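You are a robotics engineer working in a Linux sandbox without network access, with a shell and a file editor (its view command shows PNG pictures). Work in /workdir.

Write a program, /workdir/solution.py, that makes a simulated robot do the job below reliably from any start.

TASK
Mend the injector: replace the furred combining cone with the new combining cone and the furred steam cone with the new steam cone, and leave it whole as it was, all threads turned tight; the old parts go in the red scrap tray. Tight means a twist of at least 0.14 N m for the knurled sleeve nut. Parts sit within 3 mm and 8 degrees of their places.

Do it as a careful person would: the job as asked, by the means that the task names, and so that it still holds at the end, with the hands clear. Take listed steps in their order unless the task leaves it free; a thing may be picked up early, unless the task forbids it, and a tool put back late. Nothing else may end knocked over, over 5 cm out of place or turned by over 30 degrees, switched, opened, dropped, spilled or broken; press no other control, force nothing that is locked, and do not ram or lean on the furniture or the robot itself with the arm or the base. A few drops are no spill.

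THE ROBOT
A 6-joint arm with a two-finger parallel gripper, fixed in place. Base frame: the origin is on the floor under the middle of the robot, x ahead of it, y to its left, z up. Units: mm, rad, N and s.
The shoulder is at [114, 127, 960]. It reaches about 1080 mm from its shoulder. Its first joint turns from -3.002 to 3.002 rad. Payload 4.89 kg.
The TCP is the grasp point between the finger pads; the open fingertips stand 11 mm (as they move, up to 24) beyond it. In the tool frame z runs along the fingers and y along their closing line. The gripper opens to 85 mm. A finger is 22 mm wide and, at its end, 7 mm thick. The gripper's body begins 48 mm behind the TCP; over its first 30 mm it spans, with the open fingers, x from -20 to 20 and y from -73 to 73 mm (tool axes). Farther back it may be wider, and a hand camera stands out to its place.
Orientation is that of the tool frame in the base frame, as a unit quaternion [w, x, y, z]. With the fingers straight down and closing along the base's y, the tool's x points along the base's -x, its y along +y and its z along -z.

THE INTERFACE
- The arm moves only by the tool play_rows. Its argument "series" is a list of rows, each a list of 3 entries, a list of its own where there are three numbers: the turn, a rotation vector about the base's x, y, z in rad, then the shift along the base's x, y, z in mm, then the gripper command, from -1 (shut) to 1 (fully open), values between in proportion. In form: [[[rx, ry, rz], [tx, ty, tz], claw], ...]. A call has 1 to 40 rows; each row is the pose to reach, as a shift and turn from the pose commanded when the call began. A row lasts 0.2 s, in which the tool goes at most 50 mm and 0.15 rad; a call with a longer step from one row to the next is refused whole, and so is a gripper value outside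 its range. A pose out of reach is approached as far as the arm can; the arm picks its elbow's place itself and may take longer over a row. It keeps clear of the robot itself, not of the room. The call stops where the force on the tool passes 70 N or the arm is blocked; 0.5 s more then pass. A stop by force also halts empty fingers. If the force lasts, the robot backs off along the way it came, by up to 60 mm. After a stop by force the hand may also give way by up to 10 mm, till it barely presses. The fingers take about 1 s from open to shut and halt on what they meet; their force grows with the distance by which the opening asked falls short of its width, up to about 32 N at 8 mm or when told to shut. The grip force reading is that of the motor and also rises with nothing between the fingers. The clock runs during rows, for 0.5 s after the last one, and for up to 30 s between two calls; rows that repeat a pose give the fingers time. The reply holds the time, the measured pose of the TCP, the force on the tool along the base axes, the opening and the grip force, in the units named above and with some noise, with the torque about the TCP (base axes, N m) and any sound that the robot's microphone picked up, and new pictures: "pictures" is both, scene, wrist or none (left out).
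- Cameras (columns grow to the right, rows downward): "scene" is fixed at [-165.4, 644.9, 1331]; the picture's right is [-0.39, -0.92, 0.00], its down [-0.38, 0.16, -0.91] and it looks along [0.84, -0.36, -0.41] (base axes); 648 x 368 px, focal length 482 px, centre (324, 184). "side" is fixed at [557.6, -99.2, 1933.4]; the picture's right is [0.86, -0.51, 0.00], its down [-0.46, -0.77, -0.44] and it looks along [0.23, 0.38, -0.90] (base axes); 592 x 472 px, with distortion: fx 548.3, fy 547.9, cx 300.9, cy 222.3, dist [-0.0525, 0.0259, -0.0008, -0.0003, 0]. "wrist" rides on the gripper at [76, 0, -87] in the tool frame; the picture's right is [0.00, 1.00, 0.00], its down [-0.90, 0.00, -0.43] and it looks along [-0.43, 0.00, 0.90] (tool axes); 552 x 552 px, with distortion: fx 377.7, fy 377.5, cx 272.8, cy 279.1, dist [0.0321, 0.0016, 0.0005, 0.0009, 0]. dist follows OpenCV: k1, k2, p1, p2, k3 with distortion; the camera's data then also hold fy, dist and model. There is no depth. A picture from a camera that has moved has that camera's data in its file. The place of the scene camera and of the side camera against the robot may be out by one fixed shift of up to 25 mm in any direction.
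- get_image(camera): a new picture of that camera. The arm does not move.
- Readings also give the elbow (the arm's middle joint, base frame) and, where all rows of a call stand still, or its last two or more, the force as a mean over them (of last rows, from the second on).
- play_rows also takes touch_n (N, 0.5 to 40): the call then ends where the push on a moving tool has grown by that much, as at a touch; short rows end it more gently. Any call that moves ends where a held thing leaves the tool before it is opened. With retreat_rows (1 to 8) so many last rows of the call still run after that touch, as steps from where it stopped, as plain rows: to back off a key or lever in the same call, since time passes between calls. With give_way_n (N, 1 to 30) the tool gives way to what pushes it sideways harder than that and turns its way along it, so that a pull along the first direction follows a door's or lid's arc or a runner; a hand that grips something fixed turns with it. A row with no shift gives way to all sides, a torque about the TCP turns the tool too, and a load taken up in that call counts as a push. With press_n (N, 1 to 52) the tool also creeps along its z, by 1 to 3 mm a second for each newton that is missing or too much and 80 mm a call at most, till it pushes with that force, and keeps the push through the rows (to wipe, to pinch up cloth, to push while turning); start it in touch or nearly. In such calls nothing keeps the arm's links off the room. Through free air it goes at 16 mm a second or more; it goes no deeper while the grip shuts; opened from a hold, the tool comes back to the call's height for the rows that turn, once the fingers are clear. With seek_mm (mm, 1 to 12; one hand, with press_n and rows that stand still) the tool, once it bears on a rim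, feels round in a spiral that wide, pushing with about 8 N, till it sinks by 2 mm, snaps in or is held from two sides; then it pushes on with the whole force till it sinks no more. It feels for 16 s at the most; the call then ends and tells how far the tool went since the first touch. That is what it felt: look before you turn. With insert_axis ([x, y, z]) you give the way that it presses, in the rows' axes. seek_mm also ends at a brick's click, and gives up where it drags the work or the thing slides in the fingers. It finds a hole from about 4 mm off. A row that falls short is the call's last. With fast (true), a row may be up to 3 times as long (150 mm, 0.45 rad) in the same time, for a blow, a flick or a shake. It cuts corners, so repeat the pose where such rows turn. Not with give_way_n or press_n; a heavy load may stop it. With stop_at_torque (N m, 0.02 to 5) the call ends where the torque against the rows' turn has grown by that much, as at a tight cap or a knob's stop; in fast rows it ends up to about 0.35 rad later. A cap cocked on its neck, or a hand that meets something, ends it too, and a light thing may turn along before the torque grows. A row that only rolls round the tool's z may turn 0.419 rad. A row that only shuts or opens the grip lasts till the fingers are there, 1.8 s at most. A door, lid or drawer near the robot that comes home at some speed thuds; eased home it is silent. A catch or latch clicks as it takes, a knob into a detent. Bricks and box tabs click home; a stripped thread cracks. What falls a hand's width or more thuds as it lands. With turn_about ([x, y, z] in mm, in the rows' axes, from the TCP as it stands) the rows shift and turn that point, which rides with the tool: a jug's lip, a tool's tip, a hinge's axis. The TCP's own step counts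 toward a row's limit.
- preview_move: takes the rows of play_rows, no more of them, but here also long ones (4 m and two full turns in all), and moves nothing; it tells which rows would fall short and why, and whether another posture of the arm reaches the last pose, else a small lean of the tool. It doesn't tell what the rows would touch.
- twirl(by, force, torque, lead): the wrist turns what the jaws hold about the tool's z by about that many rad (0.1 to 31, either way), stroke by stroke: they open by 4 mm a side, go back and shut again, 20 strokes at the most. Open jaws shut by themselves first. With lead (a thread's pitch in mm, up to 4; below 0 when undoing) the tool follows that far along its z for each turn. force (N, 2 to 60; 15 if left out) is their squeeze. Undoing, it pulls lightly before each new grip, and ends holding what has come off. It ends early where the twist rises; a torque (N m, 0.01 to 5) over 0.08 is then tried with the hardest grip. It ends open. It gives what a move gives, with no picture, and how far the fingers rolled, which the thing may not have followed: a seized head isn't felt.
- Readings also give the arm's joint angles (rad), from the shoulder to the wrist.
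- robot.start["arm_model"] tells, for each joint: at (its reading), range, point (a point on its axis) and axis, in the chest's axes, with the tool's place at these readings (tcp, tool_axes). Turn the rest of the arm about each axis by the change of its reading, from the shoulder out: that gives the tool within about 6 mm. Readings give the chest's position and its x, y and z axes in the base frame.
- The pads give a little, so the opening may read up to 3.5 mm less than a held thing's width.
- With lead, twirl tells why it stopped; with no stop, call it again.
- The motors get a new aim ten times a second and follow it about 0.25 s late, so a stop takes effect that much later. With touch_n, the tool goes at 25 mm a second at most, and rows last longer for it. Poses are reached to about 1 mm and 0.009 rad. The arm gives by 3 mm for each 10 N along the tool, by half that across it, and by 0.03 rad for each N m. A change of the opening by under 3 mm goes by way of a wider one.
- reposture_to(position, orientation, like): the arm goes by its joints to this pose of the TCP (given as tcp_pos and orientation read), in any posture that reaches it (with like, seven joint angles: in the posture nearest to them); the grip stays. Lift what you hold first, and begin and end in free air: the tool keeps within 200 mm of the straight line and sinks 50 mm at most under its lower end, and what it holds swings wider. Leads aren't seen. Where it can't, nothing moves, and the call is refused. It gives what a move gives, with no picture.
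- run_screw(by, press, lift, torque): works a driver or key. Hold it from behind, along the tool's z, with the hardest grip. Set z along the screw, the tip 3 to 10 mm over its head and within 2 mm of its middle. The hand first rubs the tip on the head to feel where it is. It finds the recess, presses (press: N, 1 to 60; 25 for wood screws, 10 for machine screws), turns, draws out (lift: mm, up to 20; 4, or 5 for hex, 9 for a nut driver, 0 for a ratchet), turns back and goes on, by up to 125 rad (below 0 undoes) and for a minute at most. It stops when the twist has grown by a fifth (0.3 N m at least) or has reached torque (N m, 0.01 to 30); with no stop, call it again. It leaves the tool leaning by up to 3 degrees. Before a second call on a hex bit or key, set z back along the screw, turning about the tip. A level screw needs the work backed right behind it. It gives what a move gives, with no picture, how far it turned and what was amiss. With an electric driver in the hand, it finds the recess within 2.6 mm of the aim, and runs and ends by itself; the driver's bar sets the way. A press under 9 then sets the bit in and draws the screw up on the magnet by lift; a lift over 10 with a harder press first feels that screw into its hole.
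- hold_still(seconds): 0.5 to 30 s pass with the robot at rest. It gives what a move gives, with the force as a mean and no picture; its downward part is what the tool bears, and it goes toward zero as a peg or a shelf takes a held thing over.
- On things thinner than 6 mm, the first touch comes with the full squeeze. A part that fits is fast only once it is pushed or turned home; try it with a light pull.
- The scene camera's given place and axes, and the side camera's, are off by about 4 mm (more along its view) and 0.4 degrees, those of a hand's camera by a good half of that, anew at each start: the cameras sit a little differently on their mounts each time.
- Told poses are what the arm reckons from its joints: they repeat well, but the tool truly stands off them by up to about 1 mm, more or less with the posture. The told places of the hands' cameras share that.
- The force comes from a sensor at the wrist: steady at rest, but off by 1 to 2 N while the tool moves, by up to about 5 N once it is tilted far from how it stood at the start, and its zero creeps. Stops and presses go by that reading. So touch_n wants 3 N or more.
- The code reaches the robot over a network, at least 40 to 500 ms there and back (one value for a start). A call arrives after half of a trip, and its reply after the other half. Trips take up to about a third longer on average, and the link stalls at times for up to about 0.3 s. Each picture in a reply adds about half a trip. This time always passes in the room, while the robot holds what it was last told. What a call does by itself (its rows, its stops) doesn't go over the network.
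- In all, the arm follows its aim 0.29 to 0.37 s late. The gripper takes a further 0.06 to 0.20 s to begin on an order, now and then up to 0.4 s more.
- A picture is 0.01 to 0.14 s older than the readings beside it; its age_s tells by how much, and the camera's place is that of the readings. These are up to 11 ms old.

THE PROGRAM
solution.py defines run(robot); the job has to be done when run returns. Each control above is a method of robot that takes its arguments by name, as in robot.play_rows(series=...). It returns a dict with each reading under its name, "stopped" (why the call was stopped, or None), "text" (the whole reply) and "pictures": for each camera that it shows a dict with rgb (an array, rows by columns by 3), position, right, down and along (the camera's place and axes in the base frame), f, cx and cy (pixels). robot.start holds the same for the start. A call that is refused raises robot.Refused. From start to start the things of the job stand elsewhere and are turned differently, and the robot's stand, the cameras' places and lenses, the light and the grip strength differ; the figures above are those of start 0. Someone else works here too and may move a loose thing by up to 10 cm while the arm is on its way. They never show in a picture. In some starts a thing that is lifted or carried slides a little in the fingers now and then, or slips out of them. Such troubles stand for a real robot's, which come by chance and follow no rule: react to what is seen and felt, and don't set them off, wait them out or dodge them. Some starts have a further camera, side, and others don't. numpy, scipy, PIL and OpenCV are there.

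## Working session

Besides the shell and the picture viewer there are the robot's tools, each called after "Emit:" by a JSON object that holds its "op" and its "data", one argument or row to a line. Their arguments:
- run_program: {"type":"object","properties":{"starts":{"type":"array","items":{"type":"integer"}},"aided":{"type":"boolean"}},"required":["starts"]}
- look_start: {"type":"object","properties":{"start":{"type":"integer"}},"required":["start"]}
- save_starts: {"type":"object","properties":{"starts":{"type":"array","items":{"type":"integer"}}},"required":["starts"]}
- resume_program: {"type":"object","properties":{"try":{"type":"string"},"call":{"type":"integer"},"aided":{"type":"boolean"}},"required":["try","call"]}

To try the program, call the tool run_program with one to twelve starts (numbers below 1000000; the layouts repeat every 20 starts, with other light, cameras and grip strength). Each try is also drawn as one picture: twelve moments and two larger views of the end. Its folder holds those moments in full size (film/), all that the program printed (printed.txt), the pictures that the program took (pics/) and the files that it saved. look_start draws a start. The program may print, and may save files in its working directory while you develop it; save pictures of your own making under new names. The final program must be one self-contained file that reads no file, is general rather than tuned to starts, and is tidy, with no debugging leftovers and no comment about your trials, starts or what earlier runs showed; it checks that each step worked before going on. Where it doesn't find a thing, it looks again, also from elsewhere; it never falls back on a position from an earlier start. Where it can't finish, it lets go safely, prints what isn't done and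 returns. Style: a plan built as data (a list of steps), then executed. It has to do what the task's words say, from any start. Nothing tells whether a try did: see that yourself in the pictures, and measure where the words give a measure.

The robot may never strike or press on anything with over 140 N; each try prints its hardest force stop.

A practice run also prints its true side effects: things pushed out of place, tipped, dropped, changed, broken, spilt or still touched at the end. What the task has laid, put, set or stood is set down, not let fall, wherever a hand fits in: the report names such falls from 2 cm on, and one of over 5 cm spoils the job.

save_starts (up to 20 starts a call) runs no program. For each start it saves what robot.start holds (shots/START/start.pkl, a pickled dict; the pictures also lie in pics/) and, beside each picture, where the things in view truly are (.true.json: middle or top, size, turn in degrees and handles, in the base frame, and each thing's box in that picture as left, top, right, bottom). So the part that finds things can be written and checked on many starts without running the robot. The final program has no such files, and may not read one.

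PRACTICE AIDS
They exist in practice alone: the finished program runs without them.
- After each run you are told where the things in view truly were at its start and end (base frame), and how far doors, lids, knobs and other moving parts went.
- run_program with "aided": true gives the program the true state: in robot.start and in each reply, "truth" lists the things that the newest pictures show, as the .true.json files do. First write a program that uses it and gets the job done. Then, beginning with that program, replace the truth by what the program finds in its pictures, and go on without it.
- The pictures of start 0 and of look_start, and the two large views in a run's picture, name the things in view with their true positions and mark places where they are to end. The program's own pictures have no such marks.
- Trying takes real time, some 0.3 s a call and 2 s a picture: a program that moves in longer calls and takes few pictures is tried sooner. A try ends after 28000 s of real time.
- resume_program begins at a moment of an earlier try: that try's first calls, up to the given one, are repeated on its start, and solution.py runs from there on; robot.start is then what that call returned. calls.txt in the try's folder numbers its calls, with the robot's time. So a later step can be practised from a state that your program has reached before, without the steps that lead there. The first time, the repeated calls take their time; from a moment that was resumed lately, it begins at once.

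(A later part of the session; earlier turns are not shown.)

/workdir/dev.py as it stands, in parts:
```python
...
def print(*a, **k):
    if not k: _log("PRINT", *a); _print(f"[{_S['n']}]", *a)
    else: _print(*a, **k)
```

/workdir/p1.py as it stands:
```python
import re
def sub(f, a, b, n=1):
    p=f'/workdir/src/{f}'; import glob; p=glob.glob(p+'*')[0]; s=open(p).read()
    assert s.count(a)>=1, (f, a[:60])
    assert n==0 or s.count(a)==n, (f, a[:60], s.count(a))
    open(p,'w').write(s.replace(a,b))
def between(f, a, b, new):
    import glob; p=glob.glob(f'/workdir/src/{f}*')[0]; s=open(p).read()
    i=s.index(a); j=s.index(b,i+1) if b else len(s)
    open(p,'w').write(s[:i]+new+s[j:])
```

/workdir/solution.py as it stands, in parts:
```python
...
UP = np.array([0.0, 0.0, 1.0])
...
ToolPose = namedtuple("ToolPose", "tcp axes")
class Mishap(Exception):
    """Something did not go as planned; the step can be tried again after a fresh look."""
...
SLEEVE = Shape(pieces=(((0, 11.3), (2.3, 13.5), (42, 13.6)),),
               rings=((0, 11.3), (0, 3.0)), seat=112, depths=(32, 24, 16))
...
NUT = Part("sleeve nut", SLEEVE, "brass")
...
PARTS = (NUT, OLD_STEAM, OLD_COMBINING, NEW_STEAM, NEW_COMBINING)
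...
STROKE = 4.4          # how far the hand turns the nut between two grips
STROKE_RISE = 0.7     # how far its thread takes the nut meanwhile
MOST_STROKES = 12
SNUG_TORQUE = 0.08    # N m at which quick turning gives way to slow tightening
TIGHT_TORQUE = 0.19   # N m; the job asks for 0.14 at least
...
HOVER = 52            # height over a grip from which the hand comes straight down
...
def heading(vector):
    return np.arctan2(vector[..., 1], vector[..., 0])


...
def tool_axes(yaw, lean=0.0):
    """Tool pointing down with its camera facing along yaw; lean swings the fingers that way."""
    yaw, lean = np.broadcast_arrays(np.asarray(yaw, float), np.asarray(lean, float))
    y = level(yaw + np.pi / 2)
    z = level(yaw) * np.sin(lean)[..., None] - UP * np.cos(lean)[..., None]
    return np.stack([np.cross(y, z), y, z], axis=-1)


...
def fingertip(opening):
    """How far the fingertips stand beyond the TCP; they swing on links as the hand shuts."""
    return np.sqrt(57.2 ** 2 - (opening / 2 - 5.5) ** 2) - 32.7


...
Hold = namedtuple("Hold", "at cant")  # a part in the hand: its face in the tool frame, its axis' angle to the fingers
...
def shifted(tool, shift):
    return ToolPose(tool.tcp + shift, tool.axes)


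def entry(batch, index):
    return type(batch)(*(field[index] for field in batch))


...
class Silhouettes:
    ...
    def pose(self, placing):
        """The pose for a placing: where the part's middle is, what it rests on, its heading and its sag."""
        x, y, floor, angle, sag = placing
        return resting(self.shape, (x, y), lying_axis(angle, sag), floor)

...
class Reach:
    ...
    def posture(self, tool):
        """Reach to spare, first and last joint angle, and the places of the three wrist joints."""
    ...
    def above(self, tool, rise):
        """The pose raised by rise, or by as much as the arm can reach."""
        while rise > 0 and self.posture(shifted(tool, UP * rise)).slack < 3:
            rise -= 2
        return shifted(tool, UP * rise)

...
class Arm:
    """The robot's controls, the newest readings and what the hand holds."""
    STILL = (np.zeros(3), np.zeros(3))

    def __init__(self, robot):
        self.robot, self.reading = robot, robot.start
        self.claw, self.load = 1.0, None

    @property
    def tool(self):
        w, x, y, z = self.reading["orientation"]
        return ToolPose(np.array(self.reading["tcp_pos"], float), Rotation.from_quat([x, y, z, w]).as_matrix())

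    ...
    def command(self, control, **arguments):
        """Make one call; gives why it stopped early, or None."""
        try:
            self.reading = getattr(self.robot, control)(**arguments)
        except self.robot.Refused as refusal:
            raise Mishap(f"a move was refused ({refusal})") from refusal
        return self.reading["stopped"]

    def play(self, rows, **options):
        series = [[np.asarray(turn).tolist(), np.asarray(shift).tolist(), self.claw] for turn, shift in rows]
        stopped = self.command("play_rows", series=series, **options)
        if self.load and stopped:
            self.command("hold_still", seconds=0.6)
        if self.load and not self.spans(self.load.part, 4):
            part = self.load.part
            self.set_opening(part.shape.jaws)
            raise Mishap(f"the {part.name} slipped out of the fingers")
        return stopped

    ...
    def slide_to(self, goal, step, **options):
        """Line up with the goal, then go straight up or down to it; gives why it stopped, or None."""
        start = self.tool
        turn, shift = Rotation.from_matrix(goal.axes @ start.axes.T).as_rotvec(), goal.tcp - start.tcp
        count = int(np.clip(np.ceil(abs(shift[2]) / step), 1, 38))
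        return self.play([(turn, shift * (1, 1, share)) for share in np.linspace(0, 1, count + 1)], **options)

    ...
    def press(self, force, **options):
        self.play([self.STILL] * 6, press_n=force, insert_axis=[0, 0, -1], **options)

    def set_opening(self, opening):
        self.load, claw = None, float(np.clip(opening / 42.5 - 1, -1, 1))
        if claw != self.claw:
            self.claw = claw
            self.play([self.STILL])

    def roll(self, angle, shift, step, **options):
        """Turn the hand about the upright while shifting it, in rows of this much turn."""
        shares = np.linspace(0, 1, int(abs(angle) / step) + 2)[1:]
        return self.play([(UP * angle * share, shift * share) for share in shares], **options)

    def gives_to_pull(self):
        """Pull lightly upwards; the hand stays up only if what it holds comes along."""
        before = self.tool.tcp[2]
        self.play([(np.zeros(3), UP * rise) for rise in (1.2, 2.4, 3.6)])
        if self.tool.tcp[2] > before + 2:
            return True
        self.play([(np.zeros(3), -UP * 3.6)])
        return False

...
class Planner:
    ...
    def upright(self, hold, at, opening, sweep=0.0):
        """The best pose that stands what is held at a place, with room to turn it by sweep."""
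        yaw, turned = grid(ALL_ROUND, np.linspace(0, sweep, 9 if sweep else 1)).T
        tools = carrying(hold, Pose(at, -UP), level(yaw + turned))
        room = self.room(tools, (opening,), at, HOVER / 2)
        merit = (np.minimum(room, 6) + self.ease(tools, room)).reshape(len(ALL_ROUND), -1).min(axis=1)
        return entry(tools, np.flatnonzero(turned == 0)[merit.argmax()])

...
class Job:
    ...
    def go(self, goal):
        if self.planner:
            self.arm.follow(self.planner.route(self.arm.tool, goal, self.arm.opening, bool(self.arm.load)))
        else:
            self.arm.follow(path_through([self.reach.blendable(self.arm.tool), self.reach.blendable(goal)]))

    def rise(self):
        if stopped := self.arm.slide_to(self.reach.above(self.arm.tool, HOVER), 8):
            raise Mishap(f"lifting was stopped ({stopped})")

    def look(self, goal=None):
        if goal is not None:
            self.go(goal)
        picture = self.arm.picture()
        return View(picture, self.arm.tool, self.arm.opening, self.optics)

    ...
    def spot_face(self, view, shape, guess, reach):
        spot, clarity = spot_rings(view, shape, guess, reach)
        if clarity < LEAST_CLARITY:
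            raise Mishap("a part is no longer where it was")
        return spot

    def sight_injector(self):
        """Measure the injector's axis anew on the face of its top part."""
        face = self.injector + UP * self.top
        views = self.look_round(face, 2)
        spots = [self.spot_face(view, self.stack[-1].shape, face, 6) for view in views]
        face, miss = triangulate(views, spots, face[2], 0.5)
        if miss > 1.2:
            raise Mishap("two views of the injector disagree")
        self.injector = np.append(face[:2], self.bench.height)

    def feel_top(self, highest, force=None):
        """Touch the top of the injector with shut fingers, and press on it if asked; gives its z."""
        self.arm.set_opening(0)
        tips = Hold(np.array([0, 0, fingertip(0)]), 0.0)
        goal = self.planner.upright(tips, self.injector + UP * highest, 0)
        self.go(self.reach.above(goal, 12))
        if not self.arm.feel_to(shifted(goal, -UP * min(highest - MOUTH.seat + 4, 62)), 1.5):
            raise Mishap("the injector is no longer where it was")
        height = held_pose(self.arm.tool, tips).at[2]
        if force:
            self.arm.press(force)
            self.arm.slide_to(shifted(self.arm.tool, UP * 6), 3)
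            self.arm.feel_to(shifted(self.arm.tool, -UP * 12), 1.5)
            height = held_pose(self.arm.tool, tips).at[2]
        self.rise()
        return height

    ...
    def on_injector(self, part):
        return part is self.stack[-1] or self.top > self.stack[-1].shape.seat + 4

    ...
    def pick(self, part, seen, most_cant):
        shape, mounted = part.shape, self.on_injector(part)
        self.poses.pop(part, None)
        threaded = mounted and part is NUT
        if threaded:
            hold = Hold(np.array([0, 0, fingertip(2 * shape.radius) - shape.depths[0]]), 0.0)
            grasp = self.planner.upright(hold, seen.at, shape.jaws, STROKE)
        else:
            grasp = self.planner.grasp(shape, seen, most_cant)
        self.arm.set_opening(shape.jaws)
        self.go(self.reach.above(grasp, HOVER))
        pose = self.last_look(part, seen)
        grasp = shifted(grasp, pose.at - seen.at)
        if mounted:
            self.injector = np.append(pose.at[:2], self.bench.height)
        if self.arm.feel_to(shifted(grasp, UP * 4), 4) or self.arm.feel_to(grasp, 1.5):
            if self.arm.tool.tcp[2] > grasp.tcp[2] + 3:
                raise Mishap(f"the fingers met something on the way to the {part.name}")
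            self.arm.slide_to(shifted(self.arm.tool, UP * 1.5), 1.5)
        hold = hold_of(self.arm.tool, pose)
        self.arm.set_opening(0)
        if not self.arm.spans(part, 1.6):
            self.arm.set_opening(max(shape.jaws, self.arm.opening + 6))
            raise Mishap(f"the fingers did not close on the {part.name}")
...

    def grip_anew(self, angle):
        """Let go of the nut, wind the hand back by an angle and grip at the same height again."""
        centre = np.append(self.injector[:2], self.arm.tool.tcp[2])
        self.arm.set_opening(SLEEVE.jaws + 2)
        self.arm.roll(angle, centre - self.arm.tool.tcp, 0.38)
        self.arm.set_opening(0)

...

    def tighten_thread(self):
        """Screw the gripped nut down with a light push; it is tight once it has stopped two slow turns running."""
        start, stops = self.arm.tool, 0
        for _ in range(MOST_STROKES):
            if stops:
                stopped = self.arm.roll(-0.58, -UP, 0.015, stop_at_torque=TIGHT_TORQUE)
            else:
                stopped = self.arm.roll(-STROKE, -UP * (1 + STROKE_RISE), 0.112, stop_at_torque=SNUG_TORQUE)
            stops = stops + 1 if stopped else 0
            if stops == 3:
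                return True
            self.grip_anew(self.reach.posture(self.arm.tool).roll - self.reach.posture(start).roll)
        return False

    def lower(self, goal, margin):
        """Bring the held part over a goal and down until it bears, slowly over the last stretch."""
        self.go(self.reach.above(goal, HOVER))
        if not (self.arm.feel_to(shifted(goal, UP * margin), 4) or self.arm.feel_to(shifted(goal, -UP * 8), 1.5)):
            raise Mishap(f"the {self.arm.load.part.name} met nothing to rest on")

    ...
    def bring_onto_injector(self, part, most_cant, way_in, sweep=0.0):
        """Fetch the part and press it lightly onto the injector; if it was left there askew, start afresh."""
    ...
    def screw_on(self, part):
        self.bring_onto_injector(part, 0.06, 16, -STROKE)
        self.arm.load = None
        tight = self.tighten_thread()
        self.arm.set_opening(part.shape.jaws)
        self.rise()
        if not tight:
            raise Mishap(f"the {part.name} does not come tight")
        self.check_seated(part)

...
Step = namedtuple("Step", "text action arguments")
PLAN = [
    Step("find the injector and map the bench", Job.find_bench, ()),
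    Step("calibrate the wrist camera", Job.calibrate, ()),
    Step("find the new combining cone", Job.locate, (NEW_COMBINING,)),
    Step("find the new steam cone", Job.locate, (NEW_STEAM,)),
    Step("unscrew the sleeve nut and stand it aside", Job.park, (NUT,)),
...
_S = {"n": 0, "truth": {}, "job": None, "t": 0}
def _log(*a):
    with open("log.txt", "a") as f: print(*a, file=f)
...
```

```bash
cd /workdir && for s in 11 6 10 2; do echo "== $s"; awk '/##### screw/{f=1} f' runs/016_start$s/log.txt | grep "stop_at\|PRINT" | sed "s/{'stop_at_torque': //; s/STOP stopped in//; s/: the torque grew.*//; s/  */ /g; s/play40 //; s/ tilt0>//" | cut -c1-110 | head -$([ $s = 11 ] && echo 26 || echo 12); done
```

```text
== 11
231 t596 0.08} <[598.1 666.7 966.2] yaw-87 roll2.25 w27.2 F[6.4, -2.6, 3.9] T0.04 
235 t608 0.08} <[597.3 670.7 962.5] yaw-261 roll-0.99 w28.0 F[4.1, 1.6, 0.0] T0.0 row 11
239 t621 play39 0.19} <[597. 668. 962.6] yaw-227 roll-1.58 w28.0 F[0.6, -1.0, 2.3] T0.03 
243 t640 0.08} <[598.1 664.3 961.8] yaw-87 tilt1> roll2.26 w27.6 F[2.5, -12.4, 1.8] T0.03 
247 t650 0.08} <[596.8 672. 960.8] yaw-259 roll-1.02 w28.0 F[1.1, 0.1, -0.1] T-0.01 row 11
251 t664 play39 0.19} <[596.5 668. 961.3] yaw-228 roll-1.57 w27.6 F[0.7, 0.5, 3.3] T0.04 
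255 t679 0.08} <[597.9 664.3 960.9] yaw-87 roll2.24 w27.2 F[4.4, -11.1, 2.3] T0.03 
259 t692 0.08} <[598.1 670.7 959.9] yaw85 roll-0.74 w28.0 F[1.6, -0.2, 1.2] T0.0 row 14
263 t706 play39 0.19} <[596.5 667.9 959.9] yaw-228 roll-1.57 w26.8 F[-1.7, -5.6, 1.5] T0.02 
267 t725 0.08} <[597.9 664.5 958.9] yaw-87 roll2.25 w27.2 F[2.6, -13.1, 2.7] T0.04 
271 t737 0.08} <[598.3 670.4 957.7] yaw83 tilt1> roll-0.70 w26.8 F[2.7, 1.8, 0.2] T0.0 row 15
275 t751 play39 0.19} <[595.9 667.9 958.4] yaw-228 tilt1> roll-1.57 w27.6 F[0.5, 0.7, 3.0] T0.03 
PRINT screw the sleeve nut on tight: the sleeve nut does not come tight
362 t970 0.08} <[597.2 665.5 967.2] yaw-87 roll2.25 w27.2 F[1.1, -9.1, -0.5] T0.05 
366 t984 0.08} <[599.5 668. 968.1] yaw30 roll0.21 w28.0 F[0.9, -1.7, 1.0] T-0.01 row 22
370 t998 play39 0.19} <[595.9 668.1 968.5] yaw-229 roll-1.56 w27.2 F[-2.3, -4.8, 1.8] T0.04 
374 t1019 0.08} <[597.3 665.5 966.9] yaw-87 roll2.25 w26.8 F[0.0, -12.8, 3.7] T0.04 
378 t1032 0.08} <[599.1 669.5 966. ] yaw55 roll-0.23 w27.6 F[-0.4, -0.8, 0.9] T0.0 row 18
382 t1047 play39 0.19} <[596. 668.4 966.5] yaw-228 roll-1.56 w27.2 F[-2.1, -5.8, 2.4] T0.04 
386 t1066 0.08} <[597.2 665.9 965. ] yaw-87 roll2.26 w26.8 F[0.1, -12.8, 4.1] T0.04 
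390 t1082 0.08} <[597.6 667.4 963.6] yaw1 roll0.72 w28.0 F[-1.3, -2.9, 0.2] T-0.01 row 28
394 t1097 play39 0.19} <[595.1 666.9 963.7] yaw-228 roll-1.57 w27.2 F[-6.1, -9.2, 3.1] T0.03 
398 t1114 0.08} <[599.5 670.2 962.7] yaw-87 roll2.26 w26.8 F[2.5, -4.2, 3.5] T0.04 
402 t1126 0.08} <[596.2 672.7 961.1] yaw-247 tilt1> roll-1.23 w28.0 F[2.9, 3.8, 0.6] T-0.03 row 10
406 t1137 play39 0.19} <[595.4 670.1 961.7] yaw-207 tilt1> roll-1.94 w27.2 F[2.1, 2.7, 0.5] T-0.13 row 16
PRINT screw the sleeve nut on tight: the sleeve nut does not come tight
== 6
216 t532 0.08} <[610.4 541.1 967.8] yaw-87 roll2.12 w28.1 F[-3.4, 0.3, 3.0] T0.04 
220 t552 0.08} <[610.3 543.9 965.3] yaw-87 roll2.12 w27.3 F[-6.1, 4.5, 1.8] T0.02 
224 t564 0.08} <[610.7 537.5 964. ] yaw-268 roll-1.00 w28.1 F[-3.4, -0.9, 0.0] T0.0 row 13
228 t578 play39 0.19} <[611.4 540.7 963.8] yaw-228 roll-1.71 w27.5 F[-1.1, -3.2, 1.1] T0.02 
232 t593 0.08} <[610.5 542.5 962.2] yaw-87 roll2.13 w27.3 F[-4.1, -3.5, 1.8] T0.02 
236 t612 0.08} <[610.4 543. 960.3] yaw-87 roll2.11 w28.1 F[-7.7, 1.4, 1.4] T0.02 
240 t633 0.08} <[615.2 544.4 958.7] yaw-87 tilt1> roll2.12 w27.3 F[5.4, 9.8, 1.4] T0.03 
244 t646 0.08} <[612.5 538.1 958.3] yaw26 roll0.15 w27.3 F[1.1, 1.2, 0.8] T-0.17 row 24
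248 t654 play39 0.19} <[610.4 538.6 959.2] yaw-197 roll-2.25 w28.1 F[-0.5, -0.9, 0.6] T-0.08 row 4
252 t662 play39 0.19} <[609.5 539.3 959.2] yaw-199 roll-2.20 w27.5 F[-0.9, -0.6, 0.1] T-0.06 row 7
PRINT The injector is mended.
== 10
218 t495 0.08} <[678.8 607.1 965.8] yaw-87 roll2.14 w27.6 F[1.5, -3.7, 2.3] T0.06 
222 t517 0.08} <[678.8 605.9 964. ] yaw-87 roll2.15 w28.0 F[-0.1, -7.4, 4.2] T0.05 
226 t536 0.08} <[678.9 605.3 962.2] yaw-87 tilt1> roll2.14 w26.9 F[0.9, -13.0, 2.5] T0.06 
230 t548 0.08} <[679.2 609.7 961.6] yaw79 roll-0.75 w27.3 F[0.4, -0.6, 0.2] T-0.01 row 15
234 t562 play39 0.19} <[678. 607.8 961.3] yaw-228 roll-1.68 w27.3 F[0.5, 0.2, 3.0] T0.05 
238 t574 0.08} <[678.9 607. 960.9] yaw-87 roll2.14 w27.3 F[-1.5, -4.2, 2.6] T0.06 
242 t594 0.08} <[678.7 606.2 959.6] yaw-87 roll2.14 w28.0 F[0.6, -5.3, 3.5] T0.06 
246 t603 0.08} <[678. 609.7 958.6] yaw-250 tilt1> roll-1.30 w27.3 F[-0.3, 0.9, -0.1] T-0.07 row 11
250 t613 play39 0.19} <[678.5 607.3 958.9] yaw-204 tilt1> roll-2.10 w27.6 F[-0.6, -0.6, 0.3] T-0.14 row 13
254 t617 play39 0.19} <[678.8 607.2 958.7] yaw-196 roll-2.23 w27.3 F[-0.2, -0.6, 0.2] T-0.18 row 4
PRINT The injector is mended.
== 2
212 t456 0.08} <[658.3 585.5 966.1] yaw-87 roll2.14 w27.7 F[-4.1, -1.1, 9.2] T0.03 
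216 t474 0.08} <[658.8 586. 960.1] yaw-87 roll2.12 w28.1 F[-3.9, -0.9, 1.4] T0.03 
220 t490 0.08} <[658.9 584.4 959.4] yaw-87 tilt1> roll2.13 w27.4 F[-2.0, -3.3, 1.5] T0.02 
224 t506 0.08} <[658.9 584.1 958.8] yaw-87 tilt1> roll2.13 w28.1 F[-1.8, -5.7, 3.1] T0.02 
228 t521 0.08} <[659. 584.6 957.2] yaw-87 tilt1> roll2.13 w27.7 F[-3.0, -8.6, 1.9] T0.02 
232 t534 0.08} <[659.2 585.3 956. ] yaw-1 roll0.63 w27.4 F[-3.2, 0.0, 1.0] T-0.12 row 28
236 t545 play39 0.19} <[658.6 584.8 955.8] yaw-205 roll-2.09 w28.1 F[-0.8, -1.0, 0.2] T-0.12 row 14
240 t550 play39 0.19} <[658.2 585.1 956. ] yaw-196 roll-2.25 w27.4 F[-0.8, -0.4, -0.1] T-0.08 row 3
PRINT The injector is mended.
```

```bash
cd /workdir && cat > t27.py <<'EOF'
import re,glob,numpy as np,sys
for f in sorted(glob.glob(f'runs/{sys.argv[1]}_*/log.txt')):
    out=[];sight=False;body=None
    for l in open(f):
        m=re.search(r'injector body \[(.*?)\]',l)
        if m: body=np.array(eval(m[1]))[:2]
        if l.startswith('== '): sight='sight' in l
        m=re.search(r'triangulate.*-> \(\[(.*?)\], (.*?)\)',l)
        if m and sight: out.append('S%s m%.1f'%((np.array(m[1].split(),float)[:2]-body).round(1),float(m[2])))
        m=re.search(r'last_look \(, (sleeve nut|furred [a-z]+) .*-> \(\[(.*?)\]',l) or re.search(r'last_look \(, (sleeve nut),.*-> \(\[(.*?)\]',l)
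        if m and np.linalg.norm(np.array(m[2].split(),float)[:2]-body)<10: out.append('L%s'%((np.array(m[2].split(),float)[:2]-body).round(1)))
    print(f[5:-8],re.sub(' +',' ',' '.join(out[:6])))
EOF
python3 t27.py 016; ./lg 016_start13 36 90 f | grep -v "^ \." | sed -n '/== pick/,$p' | cut -c1-110 | head -42
```

```text
016_start10 L[0.7 0.2] L[ 0.6 -0.4] L[ 0.4 -0.4] S[0.6 0.3] m0.1 S[0.4 0.5] m0.1 S[0.3 0.7] m0.5
016_start11 L[-0.8 -0.4] L[ 0.1 -0. ] L[ 0.2 -0.1] S[-1.1 0.6] m1.0 S[-1.2 0.6] m0.9 S[-1.6 1.2] m1.2
016_start12 L[-0. -0.5] L[-0.1 0.2] L[-0.4 0.1] S[ 0.1 -0.3] m0.2 S[0.1 0. ] m0.2 S[-0.1 0.6] m0.3
016_start13 L[-0.8 -0.7] L[-0.4 -0.1] L[-0.8 0.2] S[-1.1 0.3] m0.5 S[-1.6 0.4] m0.3 S[-1.7 1.7] m0.2
016_start2 L[-0.2 -0.2] L[ 0. -0.3] L[-0.2 -0.2] S[0.8 0. ] m0.3 S[0.8 0.2] m0.1 S[1.1 0.7] m0.1
016_start3 L[-0.1 0. ] L[ 0.2 -0.1] L[ 0.1 -0.2] S[ 0.1 -0.4] m0.2 S[ 0. -0.4] m0.5 S[-0.7 -0.7] m0.5
016_start6 L[0.7 0.3] L[0.6 0.4] L[0.5 0.5] S[1.4 0.7] m0.5 S[1.7 0.6] m0.1 S[1.5 0.7] m0.1
016_start8 L[0.1 1. ] L[0.2 1. ] L[-0. 1.1] S[0.8 1.6] m0.5 S[0.7 1.4] m0.1 S[0.5 2. ] m0.1
== pick (sleeve nut, ([665.46 569.23 971.85], [-0. -0. -1.]), 3.142)
49 t115 play1 <[823.2 355.1 953.8] yaw-60 tilt31> roll1.46 w35.0 F[0.2, 0.6, -0.4] T-0.01
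50 t118 play9 <[665.1 569.7 1016.2] yaw-90 tilt0> roll2.17 w35.0 F[-0.1, -0.9, -1.1] T-0.01
51 t119 play1 PIC <[665.3 569.4 1016.1] yaw-90 tilt0> roll2.17 w35.0 F[0.0, -0.4, -0.9] T-0.01 
52 t123 play14 T4 <[665.1 568.1 966.9] yaw-90 tilt0> roll2.17 w35.0 F[0.2, -0.8, -0.4] T0.04
53 t125 play4 T4 <[665.1 568.2 964. ] yaw-90 tilt0> roll2.16 w35.0 F[0.5, -0.9, -0.2] T0.01
54 t127 play1 <[665.9 568. 964.2] yaw-90 tilt0> roll2.15 w27.4 F[3.4, -0.1, -0.6] T-0.01
55 t131 play15 <[665.2 569. 964.8] yaw-197 tilt0> roll-2.24 w27.4 F[2.3, 2.7, -1.1] T-0.01
56 t132 play3 <[665.2 569. 964.9] yaw-198 tilt0> roll-2.24 w27.4 F[0.5, -1.1, -11.0] T0.03
57 t134 play1 <[665.2 569. 964.8] yaw-198 tilt0> roll-2.24 w27.4 F[0.8, 2.0, -0.9] T0.01
58 t135 play1 <[665.2 569. 965. ] yaw-198 tilt0> roll-2.24 w37.6 F[1.1, -0.9, -0.8] T0.0
59 t139 play12 <[665.3 567.8 964.9] yaw-90 tilt0> roll2.16 w37.6 F[0.5, -0.3, -0.2] T0.0
60 t140 play1 <[666. 567.7 964.6] yaw-90 tilt0> roll2.16 w28.1 F[2.8, -0.4, -0.3] T0.0
61 t144 play15 <[665. 568.8 965.5] yaw-197 tilt0> roll-2.24 w28.1 F[-0.5, 1.8, 0.0] T-0.02
62 t146 play3 <[665. 568.8 965.5] yaw-197 tilt0> roll-2.24 w28.1 F[-0.6, 2.2, -7.2] T-0.01
63 t147 play1 <[665. 568.8 965.5] yaw-197 tilt0> roll-2.24 w28.1 F[-0.7, 2.0, -0.3] T0.0
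64 t149 play1 <[665.6 568.1 965.2] yaw-198 tilt0> roll-2.24 w37.2 F[-0.2, -0.5, -0.7] T0.01
65 t152 play12 <[665.1 568.2 965.8] yaw-90 tilt0> roll2.16 w37.2 F[0.3, -0.3, -0.9] T-0.02
66 t154 play1 <[665.7 568.1 965.8] yaw-90 tilt0> roll2.16 w27.7 F[2.6, 0.5, -0.5] T-0.01
67 t158 play15 <[665.5 568.7 966.5] yaw-198 tilt0> roll-2.24 w27.4 F[2.0, 2.6, -0.1] T-0.01
68 t160 play3 <[665.5 568.7 966.5] yaw-198 tilt0> roll-2.24 w27.4 F[2.2, 3.2, -5.7] T-0.02
69 t161 play1 <[665.5 568.7 966.5] yaw-198 tilt0> roll-2.24 w27.4 F[2.0, 2.5, -0.2] T0.0
70 t162 play1 <[665.3 567.6 966.7] yaw-198 tilt0> roll-2.24 w37.6 F[-0.2, -0.3, -0.2] T0.0
71 t166 play12 <[664.9 568.4 966.1] yaw-90 tilt0> roll2.16 w37.6 F[0.0, -0.4, -0.6] T-0.01
72 t167 play1 <[665.9 568.6 966.5] yaw-90 tilt0> roll2.16 w28.1 F[3.6, 0.2, -0.9] T0.02
73 t171 play15 <[665.6 568.9 967. ] yaw-198 tilt0> roll-2.24 w28.1 F[4.3, 0.5, -0.3] T-0.03
74 t173 play3 <[665.5 568.9 967. ] yaw-198 tilt0> roll-2.24 w28.1 F[4.4, 0.8, -5.9] T-0.02
75 t174 play1 <[665.5 568.9 967. ] yaw-198 tilt0> roll-2.24 w28.1 F[4.3, 0.7, -0.6] T0.0
76 t176 play1 <[664.8 568.7 966.8] yaw-198 tilt0> roll-2.24 w37.2 F[0.3, -0.4, 0.0] T-0.01
77 t180 play12 <[665.2 568.2 966.5] yaw-90 tilt0> roll2.16 w37.2 F[-0.1, -0.1, -1.0] T0.01
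78 t182 play1 <[665.8 568.3 967. ] yaw-90 tilt0> roll2.16 w27.7 F[1.9, -0.3, -0.4] T-0.01
79 t186 play15 <[665.2 568.8 967.8] yaw-198 tilt0> roll-2.24 w27.7 F[2.2, 2.7, -0.2] T-0.03
80 t187 play3 <[665.2 568.8 967.8] yaw-197 tilt0> roll-2.24 w27.7 F[2.3, 3.0, -5.3] T-0.04
81 t188 play1 <[665.2 568.8 967.8] yaw-197 tilt0> roll-2.24 w27.7 F[2.2, 3.3, -0.3] T-0.02
82 t190 play1 <[665.1 568.8 967.8] yaw-197 tilt0> roll-2.24 w37.2 F[-0.1, -0.9, -0.5] T0.01
83 t194 play12 <[665.4 568. 968.2] yaw-90 tilt0> roll2.16 w37.2 F[0.6, -0.4, 0.2] T-0.01
84 t195 play1 <[665.7 567.9 968. ] yaw-90 tilt0> roll2.16 w27.7 F[2.4, -0.4, -0.1] T0.01
85 t200 play15 <[664.8 568.4 968.5] yaw-197 tilt0> roll-2.24 w27.7 F[0.1, 3.1, -0.4] T0.01
86 t201 play3 <[665.1 568.4 970.4] yaw-197 tilt0> roll-2.24 w27.7 F[0.3, 3.1, -3.5] T-0.02
87 t202 play1 <[665.3 568.4 968.4] yaw-197 tilt0> roll-2.24 w27.7 F[-1.3, 3.3, -0.5] T0.0
88 t204 play1 <[664.9 567.4 968.7] yaw-197 tilt1> roll-2.24 w36.9 F[0.4, -0.3, -1.1] T0.0
89 t207 play12 <[665.9 568.2 968.1] yaw-90 tilt0> roll2.16 w36.9 F[-0.4, -0.7, -0.1] T-0.01
```

```bash
cd /workdir && cat > e3.py <<'EOF'
from p1 import *
sub('4','''        self.claw, self.load = 1.0, None
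''','''        self.claw, self.load = 1.0, None
        self.aim = self.tool.tcp  # where the TCP was last told to be; friction and loads keep it a little off that
''')
sub('4','''        stopped = self.command("play_rows", series=series, **options)
''','''        stopped = self.command("play_rows", series=series, **options)
        self.aim = self.tool.tcp if stopped else self.aim + series[-1][1]
''')
sub('4','''press_n=force, insert_axis=[0, 0, -1], **options)
''','''press_n=force, insert_axis=[0, 0, -1], **options)
        self.aim = np.append(self.aim[:2], self.tool.tcp[2] - force * self.GIVE)
''')
sub('4','''    STILL = (np.zeros(3), np.zeros(3))
''','''    STILL = (np.zeros(3), np.zeros(3))
    GIVE = 0.3  # mm for each N along the tool
''')
between('4','    def roll(self','    def gives_to_pull','''    def roll(self, start, angle, rise, rows, **options):
        """Aim at a start, then turn the hand about the upright while it rises; gives why it stopped, or None."""
        return self.play([(UP * angle * share, start + UP * rise * share - self.aim)
                          for share in np.linspace(0, 1, rows)], **options)

''')
between('6','    def sight_injector','    def feel_top','''    def sight_injector(self):
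        """Look down on the top of the injector, and follow it if it has shifted."""
        face = self.injector + UP * self.top
        self.arm.set_opening(45)
        spot = self.spot_face(self.look(ToolPose(face + UP * HOVER, tool_axes(heading(face)))), self.stack[-1].shape, face, 6)
        if np.linalg.norm(spot - face) > 1.5:
            self.injector = self.injector + spot - face

''')
sub('6','''        if mounted:
            self.injector = np.append(pose.at[:2], self.bench.height)
''','''        if threaded:
            self.injector = self.on_axis(self.bench.height) + pose.at - seen.at
''')
sub('6','self.injector = self.on_axis(self.bench.height) + pose.at - seen.at','self.injector = self.injector + pose.at - seen.at')
sub('6','''        shape, mounted = part.shape, self.on_injector(part)
        self.poses.pop(part, None)
        threaded = mounted and part is NUT
''','''        shape, threaded = part.shape, part is NUT and self.on_injector(part)
        self.poses.pop(part, None)
''')
between('6','    def grip_anew','    def lower','''    def feel_axis(self):
        """The gripped nut centres the hand on the injector's axis, along the line on which the fingers close."""
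        closing = self.arm.tool.axes[:, 1] * (1, 1, 0)
        self.injector = self.injector + closing * ((self.arm.tool.tcp - self.injector) @ closing)

    def turn_nut(self, height, angle, rows, **options):
        """Turn the gripped nut, following its thread from a height; gives why it stopped, or None."""
        self.feel_axis()
        stopped = self.arm.roll(np.append(self.injector[:2], height), angle, angle * THREAD_LEAD, rows, **options)
        self.feel_axis()
        return stopped

    def grip_anew(self, height, angle):
        """Let go of the nut, wind the hand back by an angle and grip again at a height."""
        self.arm.set_opening(SLEEVE.jaws + 2)
        self.arm.roll(np.append(self.injector[:2], height), angle, 0, int(abs(angle) / 0.38) + 2)
        self.arm.set_opening(0)

    def undo_thread(self):
        """Unscrew the gripped nut until a light pull lifts it."""
        height = self.arm.tool.tcp[2]
        for _ in range(MOST_STROKES):
            self.turn_nut(height, STROKE, 16)
            if self.arm.gives_to_pull():
                return
            height += STROKE * THREAD_LEAD
            self.grip_anew(height, -STROKE)
        self.arm.set_opening(SLEEVE.jaws)
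        raise Mishap("the sleeve nut does not come off")

    def tighten_thread(self, height):
        """Screw the gripped nut down until it is snug and has then stopped two slow turns; tells whether it has."""
        unwound, stops = self.reach.posture(self.arm.tool).roll, 0
        for _ in range(MOST_STROKES):
            angle, torque = (0.58, TIGHT_TORQUE) if stops else (STROKE, SNUG_TORQUE)
            stops = stops + 1 if self.turn_nut(height - SCREWING_PUSH, -angle, 40, stop_at_torque=torque) else 0
            if stops == 3:
                return True
            height = min(height, self.arm.tool.tcp[2] + 1)
            self.grip_anew(height, self.reach.posture(self.arm.tool).roll - unwound)
        return False

''')
sub('6','''            height = min(height, self.arm.tool.tcp[2] + 1)
''','')
sub('6','''        self.bring_onto_injector(part, 0.06, 16, -STROKE)
        self.arm.load = None
        tight = self.tighten_thread()
''','''        self.bring_onto_injector(part, 0.06, 16, -STROKE)
        self.arm.load = None
        tight = self.tighten_thread(self.arm.tool.tcp[2] - 1)
''')
sub('6','tight = self.tighten_thread(self.arm.tool.tcp[2] - 1)','tight = self.tighten_thread()')
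sub('6','def tighten_thread(self, height):','def tighten_thread(self):')
sub('6','unwound, stops = self.reach.posture(self.arm.tool).roll, 0','height, unwound, stops = self.arm.tool.tcp[2], self.reach.posture(self.arm.tool).roll, 0')
sub('1','STROKE_RISE = 0.7     # how far its thread takes the nut meanwhile\n','THREAD_LEAD = 0.16    # mm that the nut travels for each rad\nSCREWING_PUSH = 3     # mm by which the hand aims below the nut that it screws down\n')
sub('1','MOST_STROKES = 12','MOST_STROKES = 14')
EOF
python3 e3.py
cat > probe.py <<'EOF'


def _probe(self):
    face = self.injector + UP * SLEEVE.seat
    hold = Hold(np.array([0, 0, fingertip(27) - 30]), 0.0)
    grasp = self.planner.upright(hold, face, SLEEVE.jaws, 1.0)
    self.arm.set_opening(SLEEVE.jaws); self.go(self.reach.above(grasp, HOVER)); self.arm.slide_to(grasp, 4); self.arm.set_opening(0)
    h = self.arm.tool.tcp[2]; held = 0; r0 = self.reach.posture(self.arm.tool).roll
    for tq in (0.12, 0.145, 0.17, 0.195, 0.22):
        if not self.turn_nut(h - 3, 0.45, 40, stop_at_torque=tq): break
        held = tq
        self.grip_anew(h, self.reach.posture(self.arm.tool).roll - r0)
    print("PROBE held", held)
    self.arm.set_opening(SLEEVE.jaws); self.rise()
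PLAN.insert(-1, Step("probe", _probe, ()))
EOF
cat > build.sh <<'EOF'
#!/bin/bash
cd /workdir; cat src/[1-7]*.py > solution.py
for x in "$@"; do cat $x.py >> solution.py; done
python3 -c "import ast;ast.parse(open('solution.py').read())" && wc -l solution.py
EOF
cat > fault.py <<'EOF'


_follow = Arm.follow
def _fo(self, path):
    F = _S.setdefault("fault", None)
    if F is None:
        rng = np.random.default_rng(int(self.robot.start["pictures"]["scene"]["rgb"].astype(np.int64).sum()))
        F = _S["fault"] = {"rng": rng, "left": [[NUT, int(rng.integers(2))], [PARTS[1 + int(rng.integers(4))], 0]]}
        _log("   . FAULTS", [(p.name, k) for p, k in F["left"]])
    for f in F["left"]:
        if self.load and f[0] is self.load.part and len(path.tcp) > 3:
            f[1] -= 1
            if f[1] < 0:
                F["left"].remove(f)
                cut = int(len(path.tcp) * F["rng"].uniform(0.3, 0.9)) + 1
                _follow(self, entry(path, slice(0, cut)))
                load = self.load
                self.set_opening(load.part.shape.jaws); self.set_opening(0); self.load = load
                print("INJECTED DROP", load.part.name, self.tool.tcp.round())
                self.play([self.STILL])
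    return _follow(self, path)
Arm.follow = _fo
EOF
./build.sh dev probe fault
```

```text
1541 solution.py
```

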